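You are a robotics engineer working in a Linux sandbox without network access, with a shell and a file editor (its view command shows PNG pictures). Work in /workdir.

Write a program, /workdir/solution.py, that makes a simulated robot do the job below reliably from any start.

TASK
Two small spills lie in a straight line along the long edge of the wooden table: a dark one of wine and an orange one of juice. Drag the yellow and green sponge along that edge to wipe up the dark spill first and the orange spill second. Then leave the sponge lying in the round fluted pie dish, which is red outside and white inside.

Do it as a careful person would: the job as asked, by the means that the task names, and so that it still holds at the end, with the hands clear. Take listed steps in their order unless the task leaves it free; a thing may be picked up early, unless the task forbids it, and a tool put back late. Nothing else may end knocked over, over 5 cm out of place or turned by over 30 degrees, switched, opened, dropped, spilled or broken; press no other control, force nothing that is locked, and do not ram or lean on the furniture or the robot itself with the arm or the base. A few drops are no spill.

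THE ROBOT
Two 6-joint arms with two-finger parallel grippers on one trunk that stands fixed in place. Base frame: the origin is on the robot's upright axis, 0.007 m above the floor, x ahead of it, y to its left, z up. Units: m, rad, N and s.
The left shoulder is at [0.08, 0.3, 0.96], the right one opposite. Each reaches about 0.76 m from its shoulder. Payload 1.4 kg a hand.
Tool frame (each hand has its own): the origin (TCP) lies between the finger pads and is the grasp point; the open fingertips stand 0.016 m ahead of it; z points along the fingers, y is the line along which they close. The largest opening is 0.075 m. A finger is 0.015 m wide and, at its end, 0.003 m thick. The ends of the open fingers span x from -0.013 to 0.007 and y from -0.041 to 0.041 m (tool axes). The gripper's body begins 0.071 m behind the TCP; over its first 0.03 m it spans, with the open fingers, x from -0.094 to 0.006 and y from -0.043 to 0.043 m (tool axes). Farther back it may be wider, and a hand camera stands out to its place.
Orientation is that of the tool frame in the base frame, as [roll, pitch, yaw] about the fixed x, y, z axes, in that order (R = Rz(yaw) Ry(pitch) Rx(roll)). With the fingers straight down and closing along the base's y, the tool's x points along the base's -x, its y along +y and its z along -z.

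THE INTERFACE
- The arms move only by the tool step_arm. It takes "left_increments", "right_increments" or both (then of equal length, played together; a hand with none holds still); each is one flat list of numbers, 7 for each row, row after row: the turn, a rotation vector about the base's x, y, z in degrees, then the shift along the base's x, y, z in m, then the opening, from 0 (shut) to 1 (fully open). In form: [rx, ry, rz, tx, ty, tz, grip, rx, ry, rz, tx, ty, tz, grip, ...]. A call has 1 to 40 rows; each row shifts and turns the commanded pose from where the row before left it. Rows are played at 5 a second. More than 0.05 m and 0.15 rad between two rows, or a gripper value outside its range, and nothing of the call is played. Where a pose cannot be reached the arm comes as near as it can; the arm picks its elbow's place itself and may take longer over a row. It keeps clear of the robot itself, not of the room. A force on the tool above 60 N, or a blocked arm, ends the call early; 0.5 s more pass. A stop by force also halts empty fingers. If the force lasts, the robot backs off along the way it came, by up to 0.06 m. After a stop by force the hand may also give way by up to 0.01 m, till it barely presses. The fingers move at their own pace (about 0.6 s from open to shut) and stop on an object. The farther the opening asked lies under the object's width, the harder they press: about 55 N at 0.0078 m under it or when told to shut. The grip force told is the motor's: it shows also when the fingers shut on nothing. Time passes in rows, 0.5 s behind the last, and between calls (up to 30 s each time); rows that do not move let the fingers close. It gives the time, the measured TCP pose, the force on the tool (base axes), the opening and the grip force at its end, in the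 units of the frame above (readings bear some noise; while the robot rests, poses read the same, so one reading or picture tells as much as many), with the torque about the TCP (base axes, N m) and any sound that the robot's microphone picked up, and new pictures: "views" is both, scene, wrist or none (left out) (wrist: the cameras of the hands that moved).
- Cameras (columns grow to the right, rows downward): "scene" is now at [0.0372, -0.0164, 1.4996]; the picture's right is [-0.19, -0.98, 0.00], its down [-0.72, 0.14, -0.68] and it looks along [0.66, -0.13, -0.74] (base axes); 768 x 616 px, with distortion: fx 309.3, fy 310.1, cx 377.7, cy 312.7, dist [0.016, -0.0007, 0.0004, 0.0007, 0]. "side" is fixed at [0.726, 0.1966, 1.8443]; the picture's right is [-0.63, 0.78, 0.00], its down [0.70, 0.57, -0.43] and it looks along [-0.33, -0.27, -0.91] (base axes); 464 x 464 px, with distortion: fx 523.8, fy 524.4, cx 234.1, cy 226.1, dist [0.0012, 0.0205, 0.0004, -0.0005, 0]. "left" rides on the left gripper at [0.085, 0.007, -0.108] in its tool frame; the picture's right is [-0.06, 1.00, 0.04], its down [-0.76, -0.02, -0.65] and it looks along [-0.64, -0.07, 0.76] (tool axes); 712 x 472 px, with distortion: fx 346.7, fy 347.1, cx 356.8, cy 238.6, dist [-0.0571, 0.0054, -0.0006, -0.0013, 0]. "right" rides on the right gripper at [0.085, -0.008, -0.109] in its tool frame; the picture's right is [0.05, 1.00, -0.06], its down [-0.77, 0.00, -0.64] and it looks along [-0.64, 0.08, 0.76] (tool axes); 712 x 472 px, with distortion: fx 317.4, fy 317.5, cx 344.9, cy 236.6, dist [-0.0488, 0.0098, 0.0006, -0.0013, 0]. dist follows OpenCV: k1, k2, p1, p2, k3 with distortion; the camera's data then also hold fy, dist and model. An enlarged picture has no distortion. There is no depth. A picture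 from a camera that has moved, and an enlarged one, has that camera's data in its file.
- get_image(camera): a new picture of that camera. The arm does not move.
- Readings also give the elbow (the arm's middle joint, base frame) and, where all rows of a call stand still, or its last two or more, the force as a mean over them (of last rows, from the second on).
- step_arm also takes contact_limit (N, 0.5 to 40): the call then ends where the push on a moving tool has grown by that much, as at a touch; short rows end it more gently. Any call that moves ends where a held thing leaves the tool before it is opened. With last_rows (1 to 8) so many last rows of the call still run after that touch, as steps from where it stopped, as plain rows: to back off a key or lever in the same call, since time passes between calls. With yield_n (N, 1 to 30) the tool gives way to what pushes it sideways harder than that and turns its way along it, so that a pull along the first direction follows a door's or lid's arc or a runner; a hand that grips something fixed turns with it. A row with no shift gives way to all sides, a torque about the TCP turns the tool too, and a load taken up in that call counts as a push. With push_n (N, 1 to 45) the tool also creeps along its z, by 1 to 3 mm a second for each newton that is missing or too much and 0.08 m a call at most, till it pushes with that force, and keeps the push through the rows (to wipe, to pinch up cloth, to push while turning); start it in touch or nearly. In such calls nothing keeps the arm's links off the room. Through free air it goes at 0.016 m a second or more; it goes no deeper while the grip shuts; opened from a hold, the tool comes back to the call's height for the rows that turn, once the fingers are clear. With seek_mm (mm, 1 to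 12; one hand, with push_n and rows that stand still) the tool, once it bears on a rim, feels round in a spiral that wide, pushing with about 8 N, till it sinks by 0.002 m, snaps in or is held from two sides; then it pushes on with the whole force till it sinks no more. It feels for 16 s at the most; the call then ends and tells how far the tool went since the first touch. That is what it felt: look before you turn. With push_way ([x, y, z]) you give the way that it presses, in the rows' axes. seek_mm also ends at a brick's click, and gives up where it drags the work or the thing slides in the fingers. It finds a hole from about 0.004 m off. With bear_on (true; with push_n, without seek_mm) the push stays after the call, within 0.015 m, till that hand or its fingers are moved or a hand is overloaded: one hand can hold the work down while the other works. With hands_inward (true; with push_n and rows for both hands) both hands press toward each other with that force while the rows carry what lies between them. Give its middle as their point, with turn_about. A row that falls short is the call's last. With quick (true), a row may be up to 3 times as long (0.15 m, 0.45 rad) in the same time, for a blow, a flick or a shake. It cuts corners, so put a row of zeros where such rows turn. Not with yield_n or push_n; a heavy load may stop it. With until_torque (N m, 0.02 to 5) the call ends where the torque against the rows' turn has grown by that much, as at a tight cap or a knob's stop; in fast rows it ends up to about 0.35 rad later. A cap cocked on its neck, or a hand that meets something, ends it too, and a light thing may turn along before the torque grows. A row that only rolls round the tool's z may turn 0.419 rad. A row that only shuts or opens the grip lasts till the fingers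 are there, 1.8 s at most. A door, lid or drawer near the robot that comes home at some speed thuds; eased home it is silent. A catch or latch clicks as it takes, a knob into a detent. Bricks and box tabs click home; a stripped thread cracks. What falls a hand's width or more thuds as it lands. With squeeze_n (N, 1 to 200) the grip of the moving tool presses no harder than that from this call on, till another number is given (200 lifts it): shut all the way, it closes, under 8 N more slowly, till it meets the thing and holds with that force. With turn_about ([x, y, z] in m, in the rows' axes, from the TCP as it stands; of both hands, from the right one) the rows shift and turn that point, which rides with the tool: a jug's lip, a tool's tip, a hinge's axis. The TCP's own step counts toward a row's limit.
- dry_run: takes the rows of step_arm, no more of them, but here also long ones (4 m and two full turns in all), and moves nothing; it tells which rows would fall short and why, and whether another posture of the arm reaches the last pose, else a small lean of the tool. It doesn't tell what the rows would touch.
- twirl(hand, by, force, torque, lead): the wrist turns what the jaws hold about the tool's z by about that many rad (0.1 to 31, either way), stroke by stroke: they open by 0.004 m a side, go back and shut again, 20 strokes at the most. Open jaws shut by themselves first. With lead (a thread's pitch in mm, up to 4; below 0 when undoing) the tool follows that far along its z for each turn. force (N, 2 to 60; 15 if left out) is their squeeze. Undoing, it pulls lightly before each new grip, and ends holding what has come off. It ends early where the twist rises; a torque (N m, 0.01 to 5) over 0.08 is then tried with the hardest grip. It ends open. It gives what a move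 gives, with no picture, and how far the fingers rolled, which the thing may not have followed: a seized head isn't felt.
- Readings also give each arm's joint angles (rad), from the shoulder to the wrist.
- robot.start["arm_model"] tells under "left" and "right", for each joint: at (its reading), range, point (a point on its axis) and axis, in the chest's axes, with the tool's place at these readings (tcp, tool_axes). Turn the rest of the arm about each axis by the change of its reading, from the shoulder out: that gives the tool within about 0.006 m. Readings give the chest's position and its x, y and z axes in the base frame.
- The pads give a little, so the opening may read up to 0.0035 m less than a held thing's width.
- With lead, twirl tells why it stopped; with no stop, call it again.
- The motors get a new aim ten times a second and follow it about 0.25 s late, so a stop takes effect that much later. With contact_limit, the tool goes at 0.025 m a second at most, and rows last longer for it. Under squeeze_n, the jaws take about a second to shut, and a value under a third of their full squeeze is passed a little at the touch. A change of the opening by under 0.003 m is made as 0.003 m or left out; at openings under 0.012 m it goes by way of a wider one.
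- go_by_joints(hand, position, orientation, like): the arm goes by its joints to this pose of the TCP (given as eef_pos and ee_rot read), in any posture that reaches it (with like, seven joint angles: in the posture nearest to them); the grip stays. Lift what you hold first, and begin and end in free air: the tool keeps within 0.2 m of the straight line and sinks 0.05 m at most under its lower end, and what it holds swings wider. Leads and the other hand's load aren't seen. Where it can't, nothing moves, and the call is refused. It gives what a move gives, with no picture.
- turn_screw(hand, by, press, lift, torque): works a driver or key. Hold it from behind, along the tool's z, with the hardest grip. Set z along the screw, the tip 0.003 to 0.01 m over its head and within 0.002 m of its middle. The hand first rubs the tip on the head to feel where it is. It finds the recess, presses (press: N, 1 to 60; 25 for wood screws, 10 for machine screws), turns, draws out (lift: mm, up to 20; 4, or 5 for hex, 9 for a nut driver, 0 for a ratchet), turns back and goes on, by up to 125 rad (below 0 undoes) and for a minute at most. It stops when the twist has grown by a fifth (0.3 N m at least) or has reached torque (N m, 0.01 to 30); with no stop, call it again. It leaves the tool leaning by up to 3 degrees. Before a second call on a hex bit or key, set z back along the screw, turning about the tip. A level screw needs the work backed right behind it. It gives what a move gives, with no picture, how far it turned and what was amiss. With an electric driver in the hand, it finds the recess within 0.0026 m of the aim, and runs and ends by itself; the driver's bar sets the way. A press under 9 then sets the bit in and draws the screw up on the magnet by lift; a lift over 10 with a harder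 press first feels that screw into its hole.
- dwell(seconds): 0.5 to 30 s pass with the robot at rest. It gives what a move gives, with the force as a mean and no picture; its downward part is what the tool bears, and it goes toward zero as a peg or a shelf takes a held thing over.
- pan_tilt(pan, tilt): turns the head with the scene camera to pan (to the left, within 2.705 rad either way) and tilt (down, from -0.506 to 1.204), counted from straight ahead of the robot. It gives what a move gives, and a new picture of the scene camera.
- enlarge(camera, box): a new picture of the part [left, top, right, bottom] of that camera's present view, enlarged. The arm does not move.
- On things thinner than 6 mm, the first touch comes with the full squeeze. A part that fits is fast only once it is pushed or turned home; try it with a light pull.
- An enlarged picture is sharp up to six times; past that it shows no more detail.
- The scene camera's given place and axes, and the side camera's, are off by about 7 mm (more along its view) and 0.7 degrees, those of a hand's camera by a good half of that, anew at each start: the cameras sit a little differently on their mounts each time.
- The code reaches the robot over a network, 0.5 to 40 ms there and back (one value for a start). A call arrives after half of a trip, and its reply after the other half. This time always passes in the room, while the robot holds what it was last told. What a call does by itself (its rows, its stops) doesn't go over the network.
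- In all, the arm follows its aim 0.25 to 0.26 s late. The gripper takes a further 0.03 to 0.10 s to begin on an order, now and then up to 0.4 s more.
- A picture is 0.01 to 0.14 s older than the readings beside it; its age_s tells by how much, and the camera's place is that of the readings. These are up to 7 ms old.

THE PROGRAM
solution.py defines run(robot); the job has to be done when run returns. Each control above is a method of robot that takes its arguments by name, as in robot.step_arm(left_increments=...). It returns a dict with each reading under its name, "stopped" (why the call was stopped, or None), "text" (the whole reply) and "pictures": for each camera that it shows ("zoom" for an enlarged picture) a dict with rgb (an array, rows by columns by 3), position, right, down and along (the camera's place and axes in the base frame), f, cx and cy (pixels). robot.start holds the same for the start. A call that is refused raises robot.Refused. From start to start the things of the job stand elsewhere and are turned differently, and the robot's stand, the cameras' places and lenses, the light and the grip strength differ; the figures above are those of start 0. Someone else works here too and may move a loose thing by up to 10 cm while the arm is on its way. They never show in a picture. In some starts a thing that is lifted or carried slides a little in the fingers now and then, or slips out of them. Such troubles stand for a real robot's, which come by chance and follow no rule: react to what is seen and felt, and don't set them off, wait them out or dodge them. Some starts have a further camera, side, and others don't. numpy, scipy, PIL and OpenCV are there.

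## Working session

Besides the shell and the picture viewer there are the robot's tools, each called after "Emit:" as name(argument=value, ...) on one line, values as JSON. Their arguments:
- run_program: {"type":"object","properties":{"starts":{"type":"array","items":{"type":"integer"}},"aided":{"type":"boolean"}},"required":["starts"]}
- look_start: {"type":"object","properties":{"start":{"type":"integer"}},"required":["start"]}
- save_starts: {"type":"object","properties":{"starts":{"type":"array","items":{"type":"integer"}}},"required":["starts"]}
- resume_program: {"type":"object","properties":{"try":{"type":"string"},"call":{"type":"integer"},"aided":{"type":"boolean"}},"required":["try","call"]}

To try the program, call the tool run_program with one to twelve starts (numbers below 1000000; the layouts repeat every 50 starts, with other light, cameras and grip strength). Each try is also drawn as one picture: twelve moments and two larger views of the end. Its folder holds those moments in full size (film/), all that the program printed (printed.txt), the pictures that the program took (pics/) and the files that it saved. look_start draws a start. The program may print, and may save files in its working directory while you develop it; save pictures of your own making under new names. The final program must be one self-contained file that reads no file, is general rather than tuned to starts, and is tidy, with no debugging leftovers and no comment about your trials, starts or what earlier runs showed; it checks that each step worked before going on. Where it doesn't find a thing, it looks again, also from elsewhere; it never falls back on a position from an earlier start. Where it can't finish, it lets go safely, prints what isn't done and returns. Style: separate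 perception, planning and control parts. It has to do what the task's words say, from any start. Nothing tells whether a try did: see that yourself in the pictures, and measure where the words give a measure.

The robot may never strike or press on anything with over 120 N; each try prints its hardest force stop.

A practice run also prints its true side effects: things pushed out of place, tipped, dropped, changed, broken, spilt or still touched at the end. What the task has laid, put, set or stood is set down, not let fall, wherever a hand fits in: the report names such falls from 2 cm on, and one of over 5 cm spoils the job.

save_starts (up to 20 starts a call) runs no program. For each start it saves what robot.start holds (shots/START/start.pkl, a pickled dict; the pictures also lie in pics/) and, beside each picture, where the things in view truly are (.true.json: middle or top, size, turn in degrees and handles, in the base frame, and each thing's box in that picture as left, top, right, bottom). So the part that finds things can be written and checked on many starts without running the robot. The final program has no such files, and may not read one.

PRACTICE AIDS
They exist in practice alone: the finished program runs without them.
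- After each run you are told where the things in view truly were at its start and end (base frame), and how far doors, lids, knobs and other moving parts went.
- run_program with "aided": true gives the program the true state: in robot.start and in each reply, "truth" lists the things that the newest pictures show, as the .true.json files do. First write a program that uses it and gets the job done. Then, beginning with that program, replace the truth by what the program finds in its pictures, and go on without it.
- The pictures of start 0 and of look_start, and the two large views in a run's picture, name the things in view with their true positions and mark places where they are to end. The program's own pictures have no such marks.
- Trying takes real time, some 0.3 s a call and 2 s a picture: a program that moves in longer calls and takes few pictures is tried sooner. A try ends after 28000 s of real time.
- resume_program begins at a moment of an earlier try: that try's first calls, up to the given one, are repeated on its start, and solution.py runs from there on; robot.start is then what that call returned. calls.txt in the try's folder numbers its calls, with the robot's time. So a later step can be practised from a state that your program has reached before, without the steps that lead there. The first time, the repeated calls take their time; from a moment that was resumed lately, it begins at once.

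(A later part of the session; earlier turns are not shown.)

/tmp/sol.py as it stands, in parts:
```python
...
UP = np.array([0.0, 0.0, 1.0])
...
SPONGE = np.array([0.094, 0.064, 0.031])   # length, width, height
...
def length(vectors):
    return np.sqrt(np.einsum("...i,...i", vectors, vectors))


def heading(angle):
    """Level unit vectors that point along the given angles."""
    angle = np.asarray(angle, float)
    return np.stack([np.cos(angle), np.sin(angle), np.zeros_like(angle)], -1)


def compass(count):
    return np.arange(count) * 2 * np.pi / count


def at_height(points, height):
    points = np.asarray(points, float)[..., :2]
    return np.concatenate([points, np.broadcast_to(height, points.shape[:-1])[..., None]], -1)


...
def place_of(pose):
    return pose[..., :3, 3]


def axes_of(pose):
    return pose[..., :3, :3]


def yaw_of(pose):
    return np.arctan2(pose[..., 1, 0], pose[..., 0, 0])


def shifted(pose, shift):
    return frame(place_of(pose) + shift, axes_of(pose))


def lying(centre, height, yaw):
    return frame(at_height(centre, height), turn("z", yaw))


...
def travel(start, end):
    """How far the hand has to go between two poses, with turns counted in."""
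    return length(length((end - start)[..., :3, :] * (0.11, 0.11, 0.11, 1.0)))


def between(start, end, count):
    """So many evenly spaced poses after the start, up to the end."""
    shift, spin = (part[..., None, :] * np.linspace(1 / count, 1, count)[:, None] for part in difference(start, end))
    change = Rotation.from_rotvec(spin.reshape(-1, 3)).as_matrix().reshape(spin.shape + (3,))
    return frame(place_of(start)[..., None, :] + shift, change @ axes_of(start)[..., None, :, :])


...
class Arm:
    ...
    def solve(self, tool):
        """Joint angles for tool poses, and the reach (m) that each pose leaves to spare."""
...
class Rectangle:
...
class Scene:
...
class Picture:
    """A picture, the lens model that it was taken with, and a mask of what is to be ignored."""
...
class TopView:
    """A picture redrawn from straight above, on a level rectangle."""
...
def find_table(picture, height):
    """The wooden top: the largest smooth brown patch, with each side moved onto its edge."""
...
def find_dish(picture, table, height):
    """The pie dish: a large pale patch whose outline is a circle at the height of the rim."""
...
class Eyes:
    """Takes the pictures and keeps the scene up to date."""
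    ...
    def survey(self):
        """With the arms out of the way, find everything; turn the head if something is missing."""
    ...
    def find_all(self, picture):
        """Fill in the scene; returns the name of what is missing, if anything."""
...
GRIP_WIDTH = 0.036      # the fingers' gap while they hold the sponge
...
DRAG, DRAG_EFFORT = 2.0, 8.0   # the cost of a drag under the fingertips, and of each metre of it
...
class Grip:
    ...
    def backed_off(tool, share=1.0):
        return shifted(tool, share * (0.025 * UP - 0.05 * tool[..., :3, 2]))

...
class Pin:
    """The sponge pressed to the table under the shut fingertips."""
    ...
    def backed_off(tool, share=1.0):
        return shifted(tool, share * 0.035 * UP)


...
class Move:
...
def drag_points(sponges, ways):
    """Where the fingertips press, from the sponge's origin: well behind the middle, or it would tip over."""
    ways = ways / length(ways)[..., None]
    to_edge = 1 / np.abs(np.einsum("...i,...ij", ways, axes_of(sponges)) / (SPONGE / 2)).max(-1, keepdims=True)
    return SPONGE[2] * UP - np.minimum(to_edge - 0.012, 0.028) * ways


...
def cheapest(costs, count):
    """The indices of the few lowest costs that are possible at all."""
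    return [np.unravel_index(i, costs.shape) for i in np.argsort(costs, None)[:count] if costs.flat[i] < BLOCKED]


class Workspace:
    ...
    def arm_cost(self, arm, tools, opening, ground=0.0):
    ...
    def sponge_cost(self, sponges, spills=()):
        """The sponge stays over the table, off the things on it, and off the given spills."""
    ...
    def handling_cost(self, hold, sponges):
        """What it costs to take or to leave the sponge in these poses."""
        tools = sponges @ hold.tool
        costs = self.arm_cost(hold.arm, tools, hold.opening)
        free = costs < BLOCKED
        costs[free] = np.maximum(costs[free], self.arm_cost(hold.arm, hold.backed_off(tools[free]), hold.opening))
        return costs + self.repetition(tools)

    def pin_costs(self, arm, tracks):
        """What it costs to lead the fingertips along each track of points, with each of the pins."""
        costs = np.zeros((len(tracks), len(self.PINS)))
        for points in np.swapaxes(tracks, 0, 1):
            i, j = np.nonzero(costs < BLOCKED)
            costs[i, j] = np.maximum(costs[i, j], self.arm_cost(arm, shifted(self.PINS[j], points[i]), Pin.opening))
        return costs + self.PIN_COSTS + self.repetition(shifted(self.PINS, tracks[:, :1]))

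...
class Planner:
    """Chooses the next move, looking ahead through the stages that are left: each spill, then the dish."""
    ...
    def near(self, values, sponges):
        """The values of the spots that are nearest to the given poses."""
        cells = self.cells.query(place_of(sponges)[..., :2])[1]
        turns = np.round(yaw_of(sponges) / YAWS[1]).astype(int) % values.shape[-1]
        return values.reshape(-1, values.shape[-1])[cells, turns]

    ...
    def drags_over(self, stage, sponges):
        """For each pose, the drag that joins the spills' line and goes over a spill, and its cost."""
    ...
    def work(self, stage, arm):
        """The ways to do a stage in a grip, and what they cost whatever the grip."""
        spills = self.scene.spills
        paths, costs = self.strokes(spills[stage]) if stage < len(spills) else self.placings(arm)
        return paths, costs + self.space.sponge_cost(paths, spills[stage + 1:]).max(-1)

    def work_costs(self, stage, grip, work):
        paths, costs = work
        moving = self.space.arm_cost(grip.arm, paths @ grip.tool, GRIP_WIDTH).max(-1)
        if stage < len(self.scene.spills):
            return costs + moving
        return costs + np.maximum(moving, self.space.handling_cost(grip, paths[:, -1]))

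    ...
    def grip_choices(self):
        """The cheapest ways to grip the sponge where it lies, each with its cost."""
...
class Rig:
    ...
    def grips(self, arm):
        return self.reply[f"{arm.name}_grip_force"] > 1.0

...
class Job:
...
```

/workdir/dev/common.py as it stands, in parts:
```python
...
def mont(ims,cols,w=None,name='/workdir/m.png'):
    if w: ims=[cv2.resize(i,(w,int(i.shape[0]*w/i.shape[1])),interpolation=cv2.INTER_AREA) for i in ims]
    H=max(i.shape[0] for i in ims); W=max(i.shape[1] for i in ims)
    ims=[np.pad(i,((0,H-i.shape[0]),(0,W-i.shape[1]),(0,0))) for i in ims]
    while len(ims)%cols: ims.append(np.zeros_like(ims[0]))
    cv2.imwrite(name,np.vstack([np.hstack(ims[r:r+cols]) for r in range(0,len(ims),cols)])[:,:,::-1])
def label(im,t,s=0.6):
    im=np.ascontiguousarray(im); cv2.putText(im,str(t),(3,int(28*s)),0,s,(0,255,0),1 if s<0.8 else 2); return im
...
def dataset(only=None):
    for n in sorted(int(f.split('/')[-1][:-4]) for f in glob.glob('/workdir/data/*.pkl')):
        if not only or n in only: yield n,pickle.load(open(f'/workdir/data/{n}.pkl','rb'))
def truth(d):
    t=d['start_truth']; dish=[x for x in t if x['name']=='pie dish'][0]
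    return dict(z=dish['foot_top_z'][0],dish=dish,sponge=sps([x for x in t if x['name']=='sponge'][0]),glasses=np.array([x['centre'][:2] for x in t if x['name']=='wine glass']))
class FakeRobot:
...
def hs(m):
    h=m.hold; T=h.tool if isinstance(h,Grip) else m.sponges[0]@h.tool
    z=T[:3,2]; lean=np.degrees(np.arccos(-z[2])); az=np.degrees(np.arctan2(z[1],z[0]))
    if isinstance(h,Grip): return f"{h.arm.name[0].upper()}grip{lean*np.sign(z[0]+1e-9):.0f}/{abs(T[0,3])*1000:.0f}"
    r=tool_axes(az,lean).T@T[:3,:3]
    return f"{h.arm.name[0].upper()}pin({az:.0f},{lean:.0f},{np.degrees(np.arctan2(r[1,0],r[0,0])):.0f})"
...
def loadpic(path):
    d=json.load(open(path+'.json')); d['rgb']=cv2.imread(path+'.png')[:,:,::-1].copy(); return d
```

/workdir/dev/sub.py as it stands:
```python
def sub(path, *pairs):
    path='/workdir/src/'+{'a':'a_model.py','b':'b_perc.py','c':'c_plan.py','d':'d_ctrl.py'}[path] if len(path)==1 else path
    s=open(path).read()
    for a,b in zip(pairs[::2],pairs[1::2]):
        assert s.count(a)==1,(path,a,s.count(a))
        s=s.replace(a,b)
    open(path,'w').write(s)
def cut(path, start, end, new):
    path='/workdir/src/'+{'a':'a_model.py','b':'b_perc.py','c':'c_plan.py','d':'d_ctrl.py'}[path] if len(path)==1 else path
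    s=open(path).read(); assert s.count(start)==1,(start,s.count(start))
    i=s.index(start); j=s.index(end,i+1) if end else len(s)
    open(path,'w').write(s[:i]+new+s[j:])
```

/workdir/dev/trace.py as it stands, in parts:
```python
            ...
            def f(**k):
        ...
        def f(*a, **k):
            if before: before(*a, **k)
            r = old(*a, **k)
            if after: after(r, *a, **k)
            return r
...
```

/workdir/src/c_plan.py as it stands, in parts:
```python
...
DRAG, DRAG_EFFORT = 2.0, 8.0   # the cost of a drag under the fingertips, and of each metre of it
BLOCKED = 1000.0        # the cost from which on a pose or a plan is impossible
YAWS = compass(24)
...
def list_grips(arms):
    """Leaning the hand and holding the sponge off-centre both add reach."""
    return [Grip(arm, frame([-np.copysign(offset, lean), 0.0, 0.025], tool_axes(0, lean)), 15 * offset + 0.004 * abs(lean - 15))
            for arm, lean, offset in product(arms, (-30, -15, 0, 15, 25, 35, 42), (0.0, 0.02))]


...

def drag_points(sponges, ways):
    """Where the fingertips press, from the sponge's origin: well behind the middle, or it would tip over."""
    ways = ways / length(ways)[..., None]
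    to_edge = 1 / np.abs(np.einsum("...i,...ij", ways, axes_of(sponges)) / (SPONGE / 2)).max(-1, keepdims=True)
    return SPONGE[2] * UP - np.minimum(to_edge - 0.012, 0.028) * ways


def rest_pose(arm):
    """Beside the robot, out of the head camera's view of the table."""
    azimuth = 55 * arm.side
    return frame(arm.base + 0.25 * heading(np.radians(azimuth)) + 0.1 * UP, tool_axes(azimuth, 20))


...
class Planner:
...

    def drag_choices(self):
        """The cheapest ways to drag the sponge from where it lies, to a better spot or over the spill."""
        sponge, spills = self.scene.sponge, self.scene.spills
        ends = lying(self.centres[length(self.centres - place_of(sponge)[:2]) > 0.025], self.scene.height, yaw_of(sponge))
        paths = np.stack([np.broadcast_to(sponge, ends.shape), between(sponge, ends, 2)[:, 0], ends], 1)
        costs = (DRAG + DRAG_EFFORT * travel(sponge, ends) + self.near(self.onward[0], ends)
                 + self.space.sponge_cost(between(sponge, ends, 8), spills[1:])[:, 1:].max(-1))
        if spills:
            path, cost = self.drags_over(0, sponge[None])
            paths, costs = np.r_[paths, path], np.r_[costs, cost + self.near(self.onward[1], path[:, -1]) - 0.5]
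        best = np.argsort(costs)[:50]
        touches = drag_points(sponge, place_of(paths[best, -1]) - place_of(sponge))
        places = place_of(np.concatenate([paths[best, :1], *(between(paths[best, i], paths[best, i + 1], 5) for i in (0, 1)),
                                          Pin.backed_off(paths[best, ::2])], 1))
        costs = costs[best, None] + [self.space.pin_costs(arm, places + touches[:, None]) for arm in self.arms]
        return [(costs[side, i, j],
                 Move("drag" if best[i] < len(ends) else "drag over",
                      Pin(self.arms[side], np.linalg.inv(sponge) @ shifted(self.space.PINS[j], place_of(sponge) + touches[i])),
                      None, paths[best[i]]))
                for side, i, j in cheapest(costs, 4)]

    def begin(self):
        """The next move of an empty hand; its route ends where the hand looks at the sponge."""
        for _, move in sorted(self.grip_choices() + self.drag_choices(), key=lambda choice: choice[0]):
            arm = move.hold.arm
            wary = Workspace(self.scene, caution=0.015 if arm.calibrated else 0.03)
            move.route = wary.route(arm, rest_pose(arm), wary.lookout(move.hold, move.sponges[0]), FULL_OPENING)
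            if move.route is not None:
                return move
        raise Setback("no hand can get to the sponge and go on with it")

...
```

View /workdir/m.png

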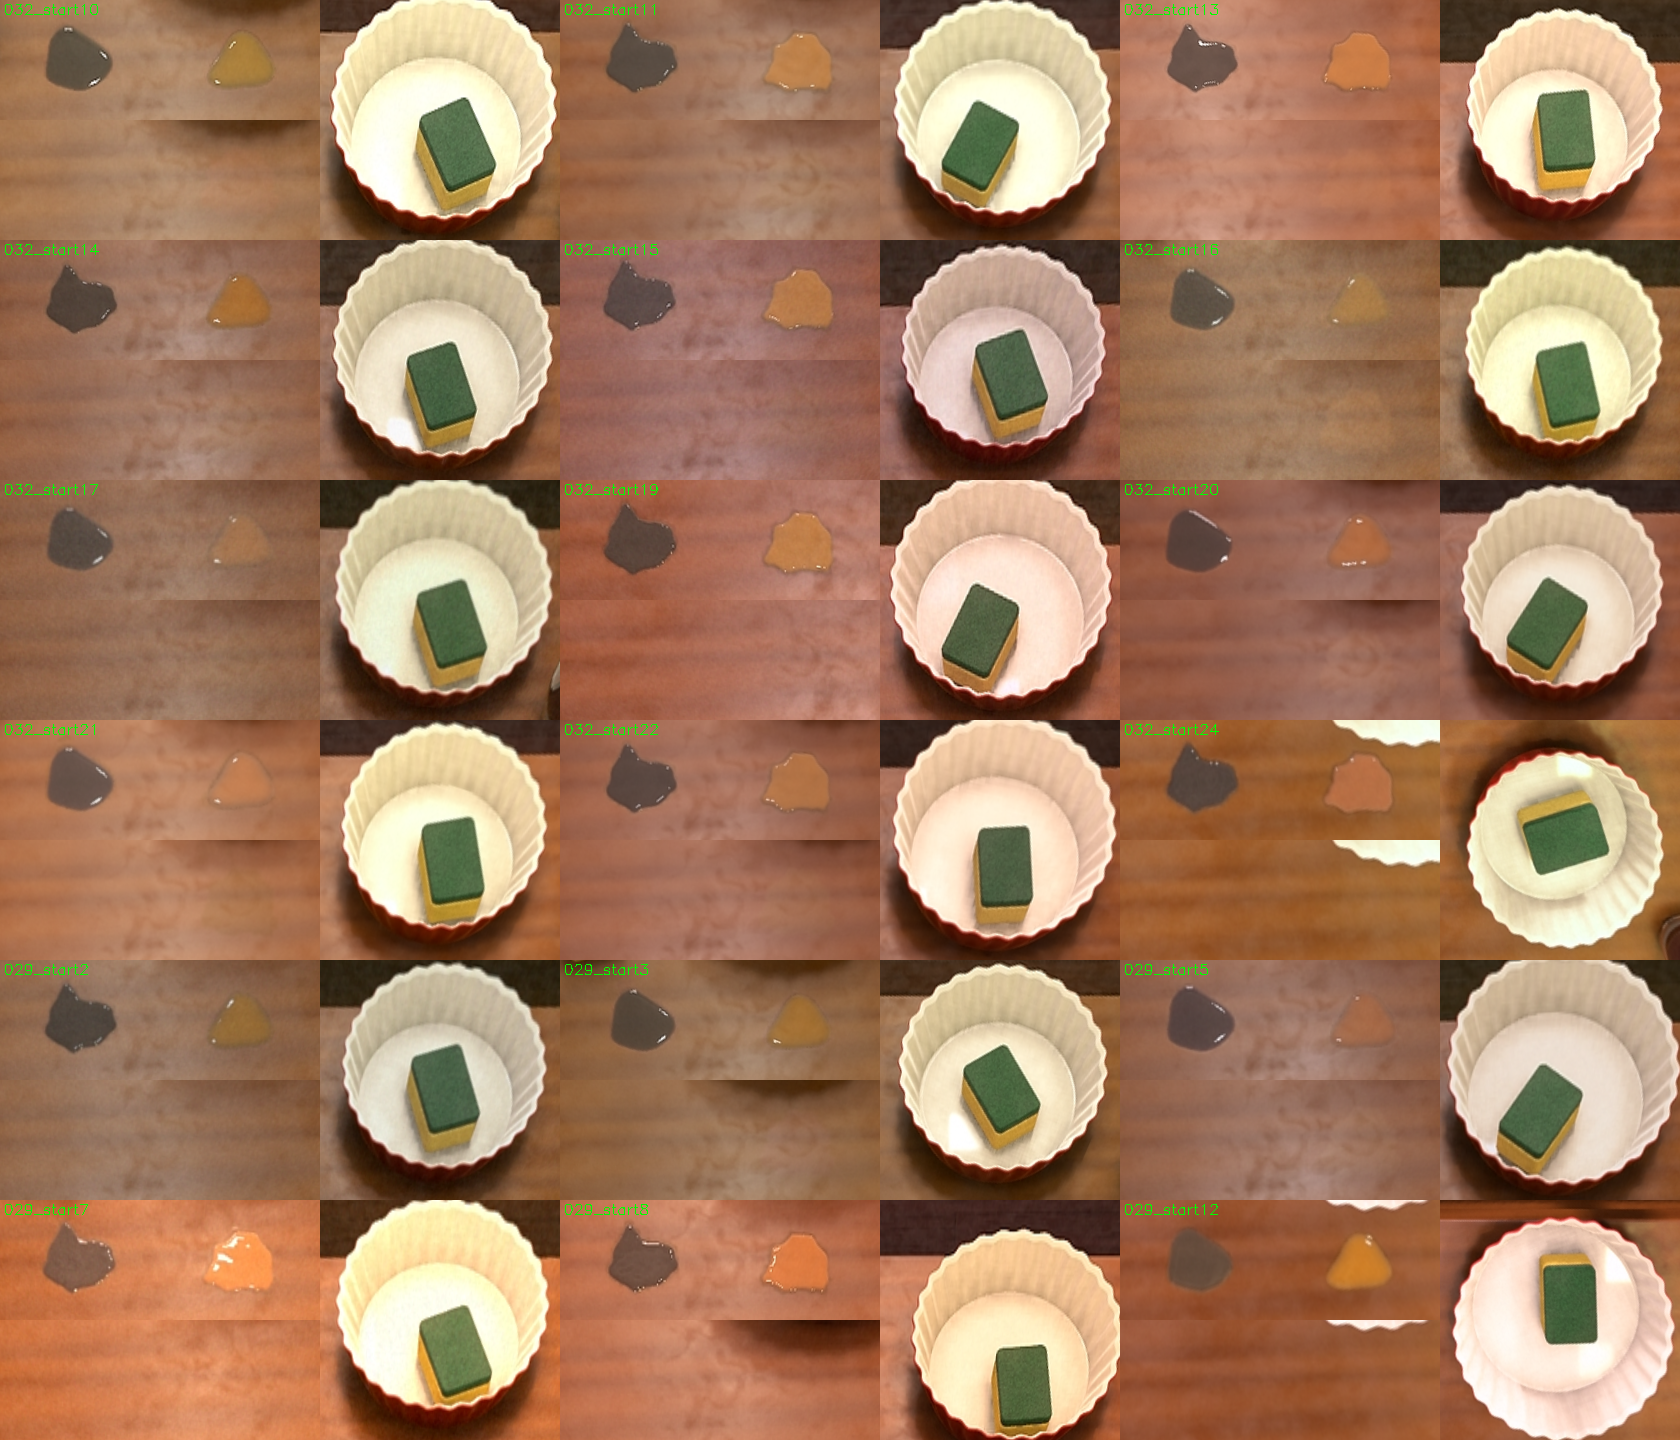

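```bash
cd /workdir/dev && cat > e2.py <<'E'
from common import *
ims=[]
for r in sys.argv[1:]:
    r='/workdir/runs/'+r
    zs=sorted(glob.glob(r+'/pics/*_zoom.png')); ov=sorted(glob.glob(r+'/pics/*_scene.png'))[1]
    P=lambda f:Picture(loadpic(f[:-4]))
    sc=Scene(); sc.table=find_table(P(ov),0.9); p=P(zs[0]); sc.dish=find_dish(p,sc.table,0.9)
    E=Eyes.__new__(Eyes); E.scene=sc; E.find_all(p)
    a,b=[s.area for s in sc.spills]
    area=Rectangle((a.centre+b.centre)/2,a.yaw,np.array([0.2,0.07]))
    v=[TopView(P(z),area,0.9,0.0005).rgb.astype(float) for z in (zs[0],zs[-1])]
    m=np.median(v[1],(0,1))
    ims+= [label(np.clip(128+4*(cv2.GaussianBlur(x,(0,0),1.5)-m),0,255).astype(np.uint8),r[-11:]) for x in v]
mont(ims,2)
E
python e2.py 032_start16 032_start21 032_start20; cd ..; grep -B3 -A4 REACH runs/032_start11/log.txt | cut -c1-200; grep -B22 -A3 "not between" runs/032_start14/log.txt | cut -c1-200 | head -30;  grep -B3 -A3 STOPPED runs/032_start10/log.txt | cut -c1-200
```

```text
  pic13 enlarge scene truth [0.617, 0.03, 1.006] 27 top 1.029 
  scene sponge (0.624,-0.150,0.900,10) dish [0.669 0.072] 0.13 glasses [0.573 0.338] [ 0.682 -0.337] 
    t=99.3 right at [0.612 0.033 0.939] err [ 5.  1. 24.] rot [ 1.2 -2.1  0.1] F [-8.4, -6.1, -0.2] w 0.0372 6.5
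    REACH ["right hand out of reach, approached as far as the arm can: row 1 (row 1: the arm can't take that pose from this posture; short by 0.0 m and 0.052 rad)"]
    t=101.1 right at [0.613 0.034 0.942] err [ 6.  1. 27.] rot [ 1.5 -2.7  0.1] F [0.2, 0.5, -0.2] w 0.075 0.1
    t=103.8 right at [0.579 0.012 1.002] err [ 6.  1. -3.] rot [ 1.6 -2.5  0. ] F [6.9, 4.4, 0.5] w 0.075 0.1
  pic14 get_image right truth [0.639, 0.044, 0.929] 29 top 0.945 
    t=108.7 right at [ 0.201 -0.506  1.049] err [2. 1. 2.] rot [-2.7 -1.9  0.2] F [-0.5, 1.9, -1.2] w 0.075 0.1
  scene sponge (0.571,-0.044,0.900,138) dish [0.651 0.166] 0.133 glasses [ 0.584 -0.19 ] [0.421 0.401] wine [0.43  0.004] wet [0. 0.] [37. 34.] juice [0.418 0.162] wet [0. 0.] [30. 30.]
  pic5 get_image left truth [0.585, -0.057, 0.908] 138 top 0.923 
  measured (0.585,-0.065,0.913,138) expected (0.571,-0.044,0.900,138) error so far [0. 0. 0.]
    t=18.6 left at [ 0.53  -0.007  0.992] err [-0.  1.  5.] rot [-0.3 -0.6 -0.2] F [-11.4, 8.0, -5.2] w 0.075 0.1
    t=20.3 left at [ 0.539 -0.016  0.97 ] err [-0.  1.  9.] rot [-0.3 -0.6 -0.1] F [-1.4, 0.9, 1.7] w 0.075 0.1
    t=21.2 left at [ 0.54  -0.016  0.962] err [-0.  1.  5.] rot [-0.1 -0.3 -0.2] F [1.3, -0.8, 1.8] w 0.075 0.0
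  pic6 get_image left truth [0.585, -0.057, 0.908] 138 top 0.923 
  measured (0.577,-0.045,0.900,139) expected (0.571,-0.044,0.900,138) error so far [ 0.014 -0.022  0.013]
    t=22.8 left at [ 0.545 -0.021  0.954] err [1. 1. 5.] rot [-0.3 -0.6 -0.1] F [-6.3, 5.2, -1.8] w 0.075 0.0
  pic7 get_image left truth [0.585, -0.057, 0.908] 138 top 0.923 
  measured (0.575,-0.042,0.901,139) expected (0.571,-0.044,0.900,138) error so far [ 0.021 -0.023  0.014]
    t=24.1 left at [ 0.546 -0.023  0.948] err [0. 0. 6.] rot [-0.3 -0.6 -0.2] F [-5.3, 4.6, -1.5] w 0.075 0.1
    t=25.2 left at [ 0.549 -0.025  0.939] err [-1.  1.  8.] rot [-0.2 -0.5 -0.2] F [-2.4, 1.8, -0.2] w 0.075 0.1
    t=26.6 left at [ 0.553 -0.028  0.922] err [-1.  2.  5.] rot [-0.  -0.3 -0.2] F [-5.3, 3.4, -0.4] w 0.075 0.1
    t=27.5 left at [ 0.553 -0.028  0.922] err [-0.  2.  4.] rot [-0.  -0.3 -0.2] F [-4.1, 3.4, -1.5] w 0.075 0.0
    t=28.4 left at [ 0.551 -0.029  0.917] err [-1.  2. -2.] rot [ 0.2  0.2 -0.2] F [2.4, -1.3, 2.2] w 0.075 0.0
    t=29.4 left at [ 0.551 -0.028  0.917] err [-0.  1. -5.] rot [ 0.2  0.2 -0.2] F [0.6, -0.1, -0.1] w 0.075 0.1
    t=30.3 left at [ 0.55  -0.027  0.917] err [-0.  1. -8.] rot [ 0.4  0.4 -0.2] F [-2.0, 1.9, -1.7] w 0.075 0.0
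    t=31.2 left at [ 0.549 -0.027  0.918] err [ -1.   1. -10.] rot [ 0.6  0.7 -0.2] F [0.0, 0.3, -1.7] w 0.075 0.0
    t=32.4 left at [ 0.55  -0.026  0.925] err [ 1.  1. -5.] rot [ 0.3  0.3 -0.3] F [-2.4, 1.0, -2.2] w 0.075 0.0
    t=33.7 left at [ 0.551 -0.026  0.928] err [ 2.  1. -2.] rot [ 0.1 -0.  -0.2] F [-2.5, 1.3, -0.3] w 0.0372 7.0
    t=34.9 left at [ 0.543 -0.02   0.941] err [  2.   1. -11.] rot [ 0.4  0.6 -0.2] F [12.1, -7.7, 1.9] w 0.041 0.9
Setback: the sponge is not between the fingers.
    t=36.2 left at [ 0.543 -0.022  0.941] err [  1.  -0. -11.] rot [ 0.5  0.6 -0.2] F [6.6, -3.5, 0.9] w 0.075 0.0
    t=38.5 left at [0.516 0.    1.008] err [ 2. -4. -4.] rot [0.2 0.1 0.3] F [-0.1, 0.5, -0.6] w 0.075 0.0
  pic8 get_image left truth [0.576, -0.054, 0.908] 138 top 0.923 
--
    t=115.9 left at [0.422 0.015 0.953] err [ 2. -2. -7.] rot [ 0.9  1.1 -0. ] F [8.3, -5.4, 2.3] w 0.0372 6.8
    t=125.8 left at [0.398 0.105 0.92 ] err [13.  8. 16.] rot [ 0.3 -3.8  1.9] F [-2.9, 6.1, 4.4] w 0.0375 8.2
    t=126.8 left at [0.398 0.108 0.921] err [ 7. -2. 11.] rot [-0.8 -2.7  0.6] F [-0.4, 2.0, 2.7] w 0.0374 8.0
    t=23.2 right at [ 0.527 -0.09   0.947] err [-1.  0.  7.] rot [ 0.3 -0.5  0.1] F [-0.5, 0.3, 1.8] w 0.0749 0.1
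    t=24.3 right at [ 0.533 -0.09   0.938] err [-1. -1.  7.] rot [ 0.3 -0.6 -0. ] F [-0.8, -0.2, 1.6] w 0.0749 0.1
    t=25.4 right at [ 0.539 -0.088  0.925] err [-0.  1.  8.] rot [ 0.4 -0.7 -0.1] F [-1.3, 0.8, 2.2] w 0.0749 0.0
    STOPPED stopped in row 2 (right hand): the held thing left the tool; the commanded pose is now the measured one
    t=28.9 right at [ 0.541 -0.087  0.928] err [ 1.  1. 10.] rot [ 0.4 -1.2 -0.4] F [-4.4, -1.3, 1.1] w 0.0355 8.7
    t=30.3 right at [ 0.536 -0.09   0.948] err [ -3.  -1. -12.] rot [-0.6  0.8 -0. ] F [-1.4, -2.0, -4.0] w 0.0355 7.9
wipe Rgrip42/0 (0.513,-0.130,0.900,21) (0.492,0.069,0.900,21) (0.476,0.067,0.900,21) (0.488,-0.042,0.900,21) via (0.539,-0.089,0.960,2) (0.539,-0.089,0.960,2) (0.513,-0.130,0.960,21)
--
    t=82.9 left at [0.443 0.062 0.927] err [ 2. -2.  8.] rot [-0.1 -1.   0.3] F [-1.1, 0.8, 2.3] w 0.0363 8.0
    t=84.2 left at [0.44  0.064 0.953] err [-1.  1. -7.] rot [1.2 0.5 0.4] F [-0.6, 1.3, -2.7] w 0.0363 6.9
wipe Lgrip42/0 (0.493,0.033,0.900,6) (0.472,0.229,0.900,6) (0.456,0.227,0.900,6) (0.467,0.121,0.900,6) via (0.441,0.063,0.960,19) (0.441,0.063,0.960,19) (0.493,0.033,0.960,6)
    STOPPED stopped in row 1 (left hand): the held thing left the tool; the commanded pose is now the measured one
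    t=89.0 left at [0.49  0.035 0.962] err [-3.  2.  2.] rot [0.1 0.1 0.2] F [-6.1, 4.7, -0.7] w 0.0363 6.9
    t=98.9 left at [0.47  0.118 0.922] err [14. 12. 19.] rot [ 1.4 -4.2  1.9] F [-2.5, 5.1, 3.8] w 0.0363 7.6
    t=99.8 left at [0.47  0.122 0.924] err [11. -2. 13.] rot [-0.6 -3.3  0.3] F [-1.0, 1.3, 1.6] w 0.0363 8.1
    STOPPED stopped in row 5 (left hand): the held thing left the tool; the commanded pose is now the measured one
    t=103.3 left at [0.466 0.124 0.951] err [-1.  3. -9.] rot [1.  1.4 0.1] F [1.0, 0.9, -3.1] w 0.0363 6.8
    t=106.0 left at [0.42  0.318 0.959] err [ 3. -2. -1.] rot [-0.  -0.1  0.3] F [4.9, -0.9, 1.1] w 0.0363 7.1
  pic15 enlarge scene truth [0.407, 0.322, 0.957] 169 top 0.977 
```

View /workdir/m.png

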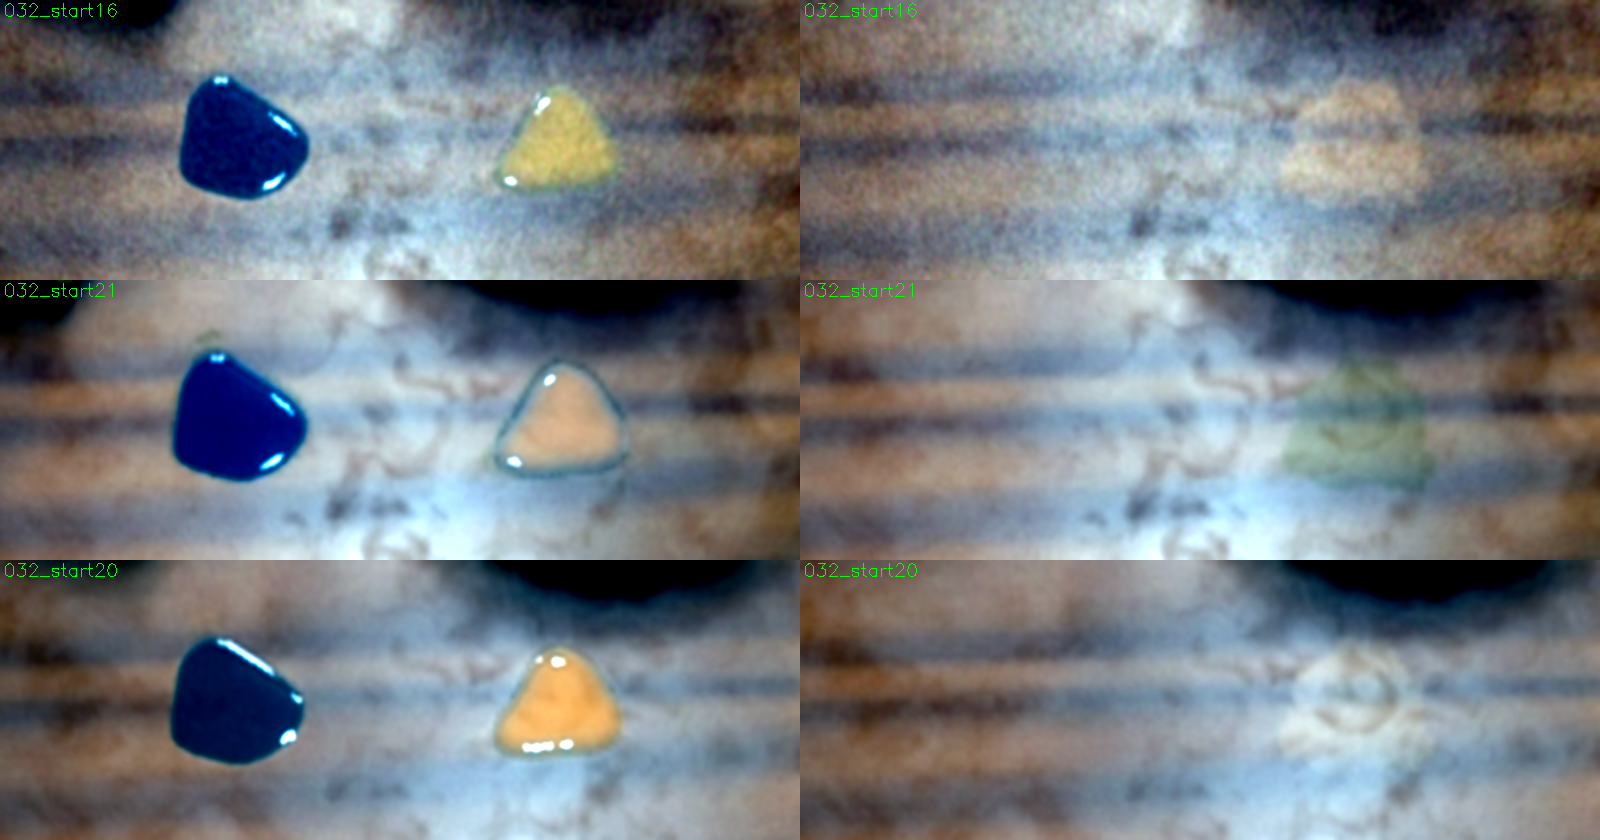

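```bash
cd /workdir/dev && cat > e3.py <<'E'
from common import *
ims=[]; N=int(sys.argv[1])
for r in sys.argv[2:]:
    r='/workdir/runs/'+r
    zs=sorted(glob.glob(r+'/pics/*_zoom.png')); ov=sorted(glob.glob(r+'/pics/*_scene.png'))[1]
    ts=[s['reply']['t'] for s in pickle.load(open(r+'/shots.pkl','rb')) if s['name']=='enlarge']
    P=lambda f:Picture(loadpic(f[:-4]))
    sc=Scene(); sc.table=find_table(P(ov),0.9); p=P(zs[0]); sc.dish=find_dish(p,sc.table,0.9)
    E=Eyes.__new__(Eyes); E.scene=sc; E.find_all(p)
    a,b=[s.area for s in sc.spills]
    area=Rectangle((a.centre+b.centre)/2,a.yaw,np.array([0.16,0.06]))
    sel=[0]+list(range(-N,0))
    v=[TopView(P(zs[i]),area,0.9,0.001).rgb.astype(float) for i in sel]
    m=np.median(v[-1],(0,1))
    ims+= [label(np.clip(128+4*(cv2.GaussianBlur(x,(0,0),1.)-m),0,255).astype(np.uint8),f'{r[-11:]} {ts[i]}',0.5) for x,i in zip(v,sel)]
mont(ims,N+1 if N>1 else 6)
E
python e3.py 4 032_start{16,21,20,10,11,13,14,15,17,19,22} 029_start7
```

```text
(no output)
```

View /workdir/m.png

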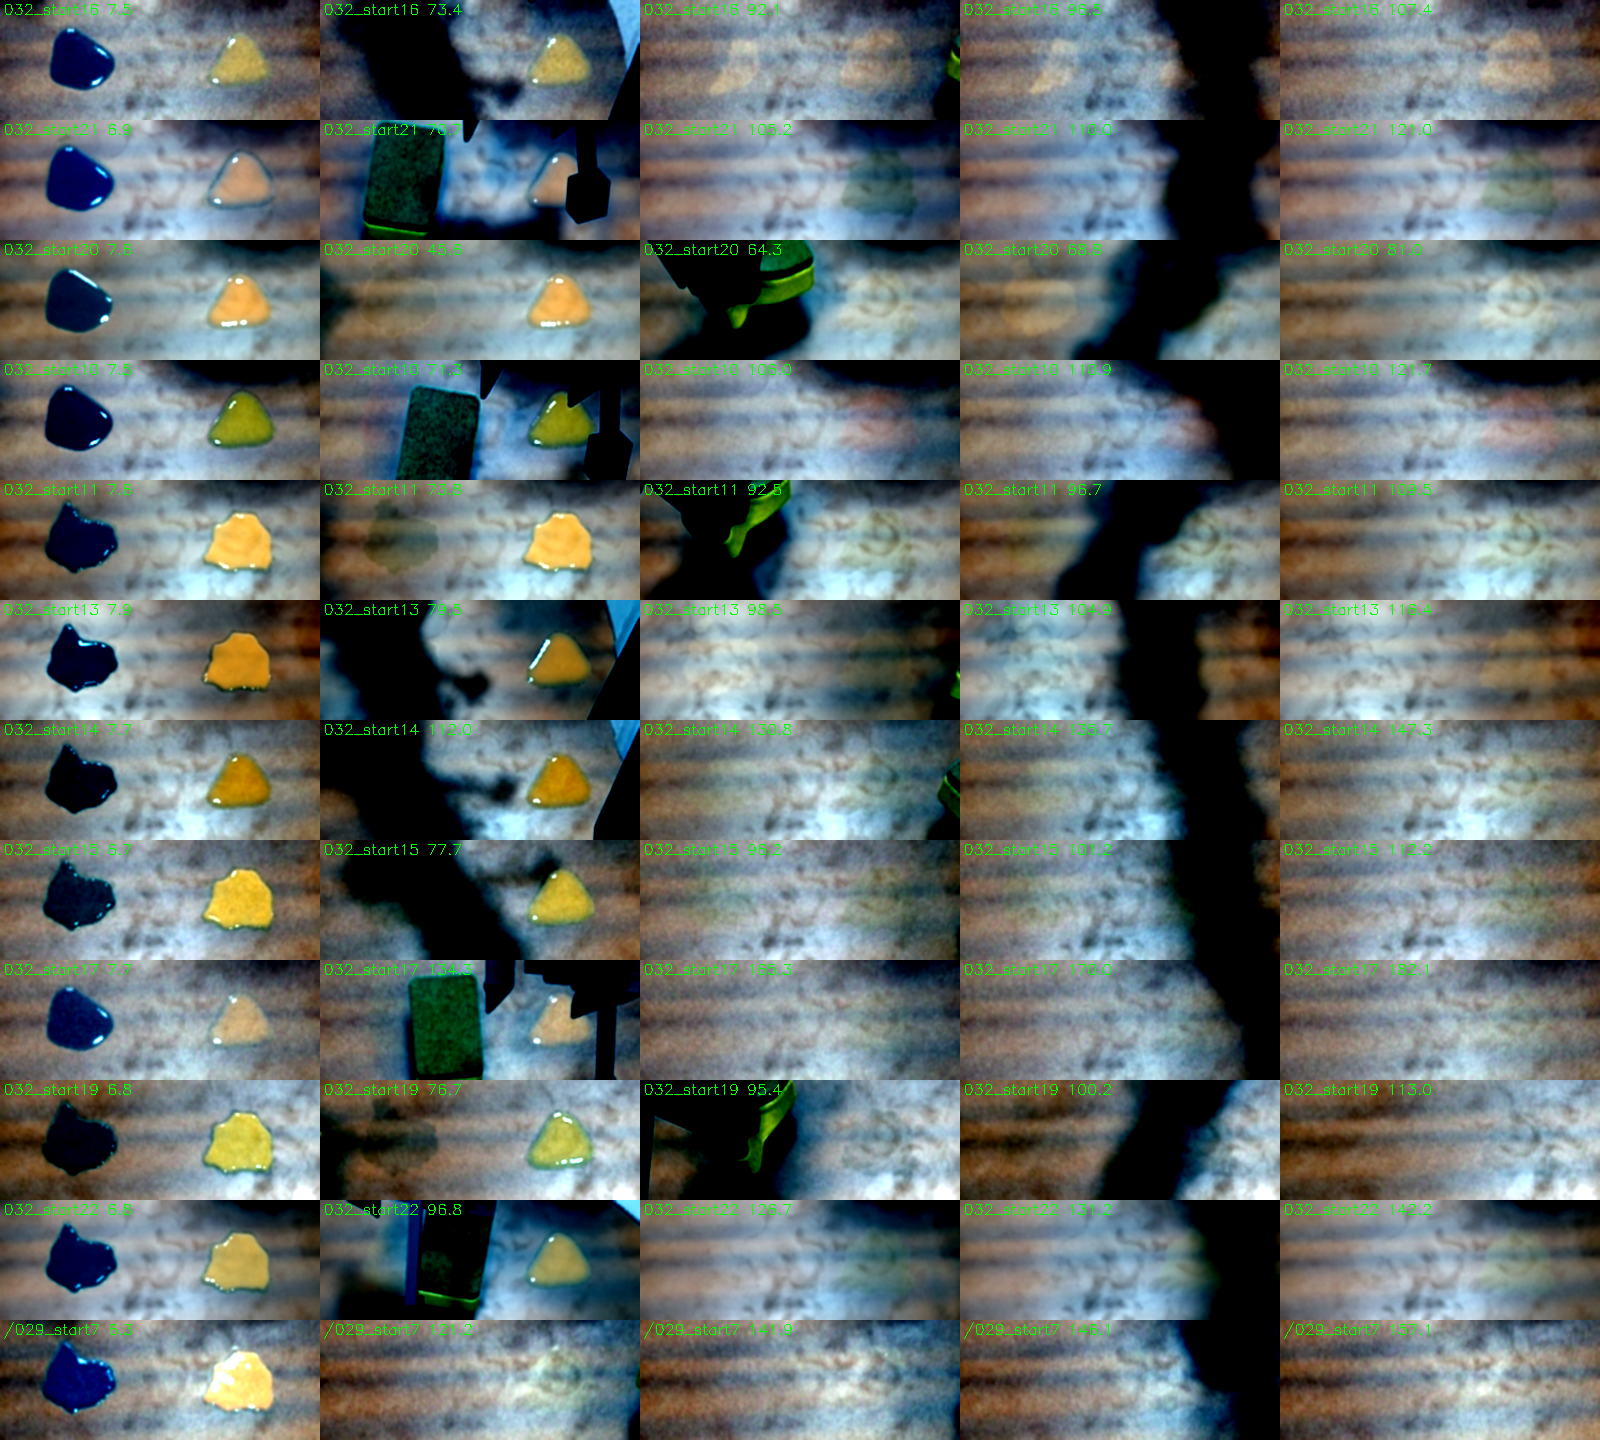

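```bash
cd /workdir && rm -rf src_old && cp -r src src_old && cd dev && python - <<'E'
from sub import *
cut('c','def drag_points','def rest_pose','''def drag_points(sponges, ways, lever=LEVERS[0][0]):
    """Where the fingertips press, from the sponge's origin."""
    ways = ways / length(ways)[..., None]
    to_edge = 1 / np.abs(np.einsum("...i,...ij", ways, axes_of(sponges)) / (SPONGE / 2)).max(-1, keepdims=True)
    return SPONGE[2] * UP - np.minimum(to_edge - 0.012, lever - to_edge) * ways


''')
sub('c','''BLOCKED = 1000.0 ''','''# How far behind its leading edge a dragged sponge is pressed, with the cost of the risk that it tips.
LEVERS = ((0.078, 0.0), (0.056, 2.0), (0.042, 5.0))
BLOCKED = 1000.0 ''')
cut('c','    def drag_choices','    def begin','''    def drag_paths(self):
        """The ways to drag the sponge from where it lies, to a better spot or (the last) over the spill, and their costs."""
        sponge, spills = self.scene.sponge, self.scene.spills
        here, far = place_of(sponge), self.centres[length(self.centres - place_of(sponge)[:2]) > 0.05]
        ends = lying(np.r_[(here + 0.04 * heading(compass(16)))[:, :2], far], self.scene.height, yaw_of(sponge))
        paths = np.linspace(sponge, ends, 3, axis=1)
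        costs = (DRAG + DRAG_EFFORT * travel(sponge, ends) + self.near(self.onward[0], ends)
                 + self.space.sponge_cost(between(sponge, ends, 8), spills[1:])[:, 1:].max(-1))
        if not spills:
            return paths, costs, ["drag"] * len(ends)
        path, cost = self.drags_over(0, sponge[None])
        cost += self.near(self.onward[1], path[:, -1]) - 0.5
        return np.r_[paths, path], np.r_[costs, cost], ["drag"] * len(ends) + ["drag over"]

    def drag_choices(self, to_beat):
        """The cheapest ways to drag the sponge, each with its cost."""
        sponge, choices = self.scene.sponge, []
        paths, costs, purposes = self.drag_paths()
        for (lever, risk), arm, (i,) in product(LEVERS, self.arms, cheapest(costs, len(costs))):
            if costs[i] + risk < to_beat + 0.3:
                path = paths[i]
                places = place_of(np.r_[path[:1], between(path[:2], path[1:], 5).reshape(-1, 4, 4), Pin.backed_off(path[::2])])
                places += drag_points(sponge, place_of(path[-1] - path[0]), lever)
                totals = costs[i] + risk + self.space.pin_costs(arm, places[None])[0]
                tool = np.linalg.inv(sponge) @ shifted(self.space.PINS[totals.argmin()], places[0])
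                choices.append((totals.min(), Move(purposes[i], Pin(arm, tool), None, path)))
                to_beat = min(to_beat, totals.min())
        return [choice for choice in choices if choice[0] < BLOCKED]

''')
sub('c','''        for _, move in sorted(self.grip_choices() + self.drag_choices(), key=lambda choice: choice[0]):
''','''        choices = self.grip_choices()
        choices += self.drag_choices(choices[0][0] if choices else BLOCKED)
        for _, move in sorted(choices, key=lambda choice: choice[0])[:8]:
''','for (lever, risk), arm, (i,) in product(LEVERS, self.arms, cheapest(costs, len(costs))):','for (i,), (lever, risk), arm in product(cheapest(costs, len(costs)), LEVERS, self.arms):',
'''            for arm, lean, offset in product(arms, (-30, -15, 0, 15, 25, 35, 42), (0.0, 0.02))]''','''            for arm, (lean, offset) in product(arms, [*product((-30, -15, 0, 15, 25, 35, 42), (0.0, 0.02)), (42, 0.032)])]''',
'15 * offset + 0.004','(offset / 0.027) ** 4 + 0.004')
E
cat > p5.py <<'E'
from common import *
for n,d in dataset([int(a) for a in sys.argv[1:]]):
    t=truth(d); J=Job(FakeRobot(d)); J.eyes.survey(); sc=J.scene
    for arm in J.rig.arms: arm.error+=at_height(t['sponge'][0],t['z'])-place_of(sc.sponge)
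    print(n,arm.error,t['dish'],sc.dish)
    sc.spills=[]; P=Planner(sc,J.grips)
    for i in np.argsort(P.now)[:3]:
        g=J.grips[i]; w=P.work(0,g.arm); c=P.work_costs(0,g,w); k=c.argmin(); s=w[0][k,-1]
        print(hs(Move('',g,None,None)),round(c[k],1),f'off{length(place_of(s)[:2]-sc.dish.centre):.2f} tilt{np.degrees(np.arccos(s[2,2])):.0f} z{s[2,3]:.3f}',round(w[1][k],1),P.space.sponge_cost(w[0][k]),P.space.arm_cost(g.arm,w[0][k]@g.tool,GRIP_WIDTH),g.arm.solve(w[0][k]@g.tool)[1],P.space.handling_cost(g,s[None]))
E
python p5.py 18 58 57
```

```text
18 [-0.005  0.011  0.004] {'name': 'pie dish', 'centre': [0.815, 0.118, 0.928], 'size': [0.237, 0.238, 0.048], 'yaw': 83.0, 'tilt': 0, 'foot_top_z': [0.904, 0.951]} Dish(centre=array([0.82 , 0.109]), radius=np.float64(0.12038504767063035))
Lgrip15/20 20.5 off0.05 tilt48 z0.955 18.4 [0.    0.    0.514] [0.916 0.591 2.029] [0.012 0.014 0.013] [2.029]
Lgrip25/20 20.7 off0.05 tilt36 z0.947 14.9 [0.    0.    0.944] [5.841 3.514 4.179] [0.003 0.006 0.005] [4.179]
Lgrip42/0 23.3 off0.05 tilt24 z0.939 10.7 [0.    0.    1.271] [10.639  7.679 12.647] [0.001 0.002 0.001] [12.647]
57 [ 0.005 -0.003  0.009] {'name': 'pie dish', 'centre': [0.76, 0.123, 0.931], 'size': [0.25, 0.252, 0.043], 'yaw': -8.0, 'tilt': 0, 'foot_top_z': [0.909, 0.952]} Dish(centre=array([0.751, 0.124]), radius=np.float64(0.12493549435637878))
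Lgrip42/32 2.3 off0.02 tilt12 z0.918 1.1 [0. 0. 0.] [0.831 0.425 1.222] [0.012 0.015 0.015] [1.222]
Lgrip42/20 2.4 off0.04 tilt12 z0.918 1.5 [0.    0.    0.117] [0.254 0.211 0.704] [0.018 0.022 0.022] [0.877]
Lgrip35/0 4.5 off0.03 tilt24 z0.927 3.5 [0. 0. 0.] [1.013 0.528 0.993] [0.011 0.014 0.014] [0.993]
58 [ 0.006 -0.003 -0.003] {'name': 'pie dish', 'centre': [0.796, 0.057, 0.919], 'size': [0.261, 0.262, 0.045], 'yaw': -1.0, 'tilt': 0, 'foot_top_z': [0.897, 0.942]} Dish(centre=array([0.784, 0.062]), radius=np.float64(0.13078933892203526))
Lgrip35/20 9.3 off0.05 tilt24 z0.927 4.3 [0.    0.    0.593] [1.678 1.306 4.85 ] [0.009 0.01  0.008] [4.85]
Lgrip15/0 11.7 off0.05 tilt48 z0.943 9.6 [0.    0.    0.184] [2.111 1.522 2.106] [0.008 0.01  0.008] [2.106]
Lgrip42/0 12.7 off0.05 tilt24 z0.939 9.4 [0.    0.    0.007] [1.212 0.992 3.324] [0.011 0.012 0.009] [3.324]
```

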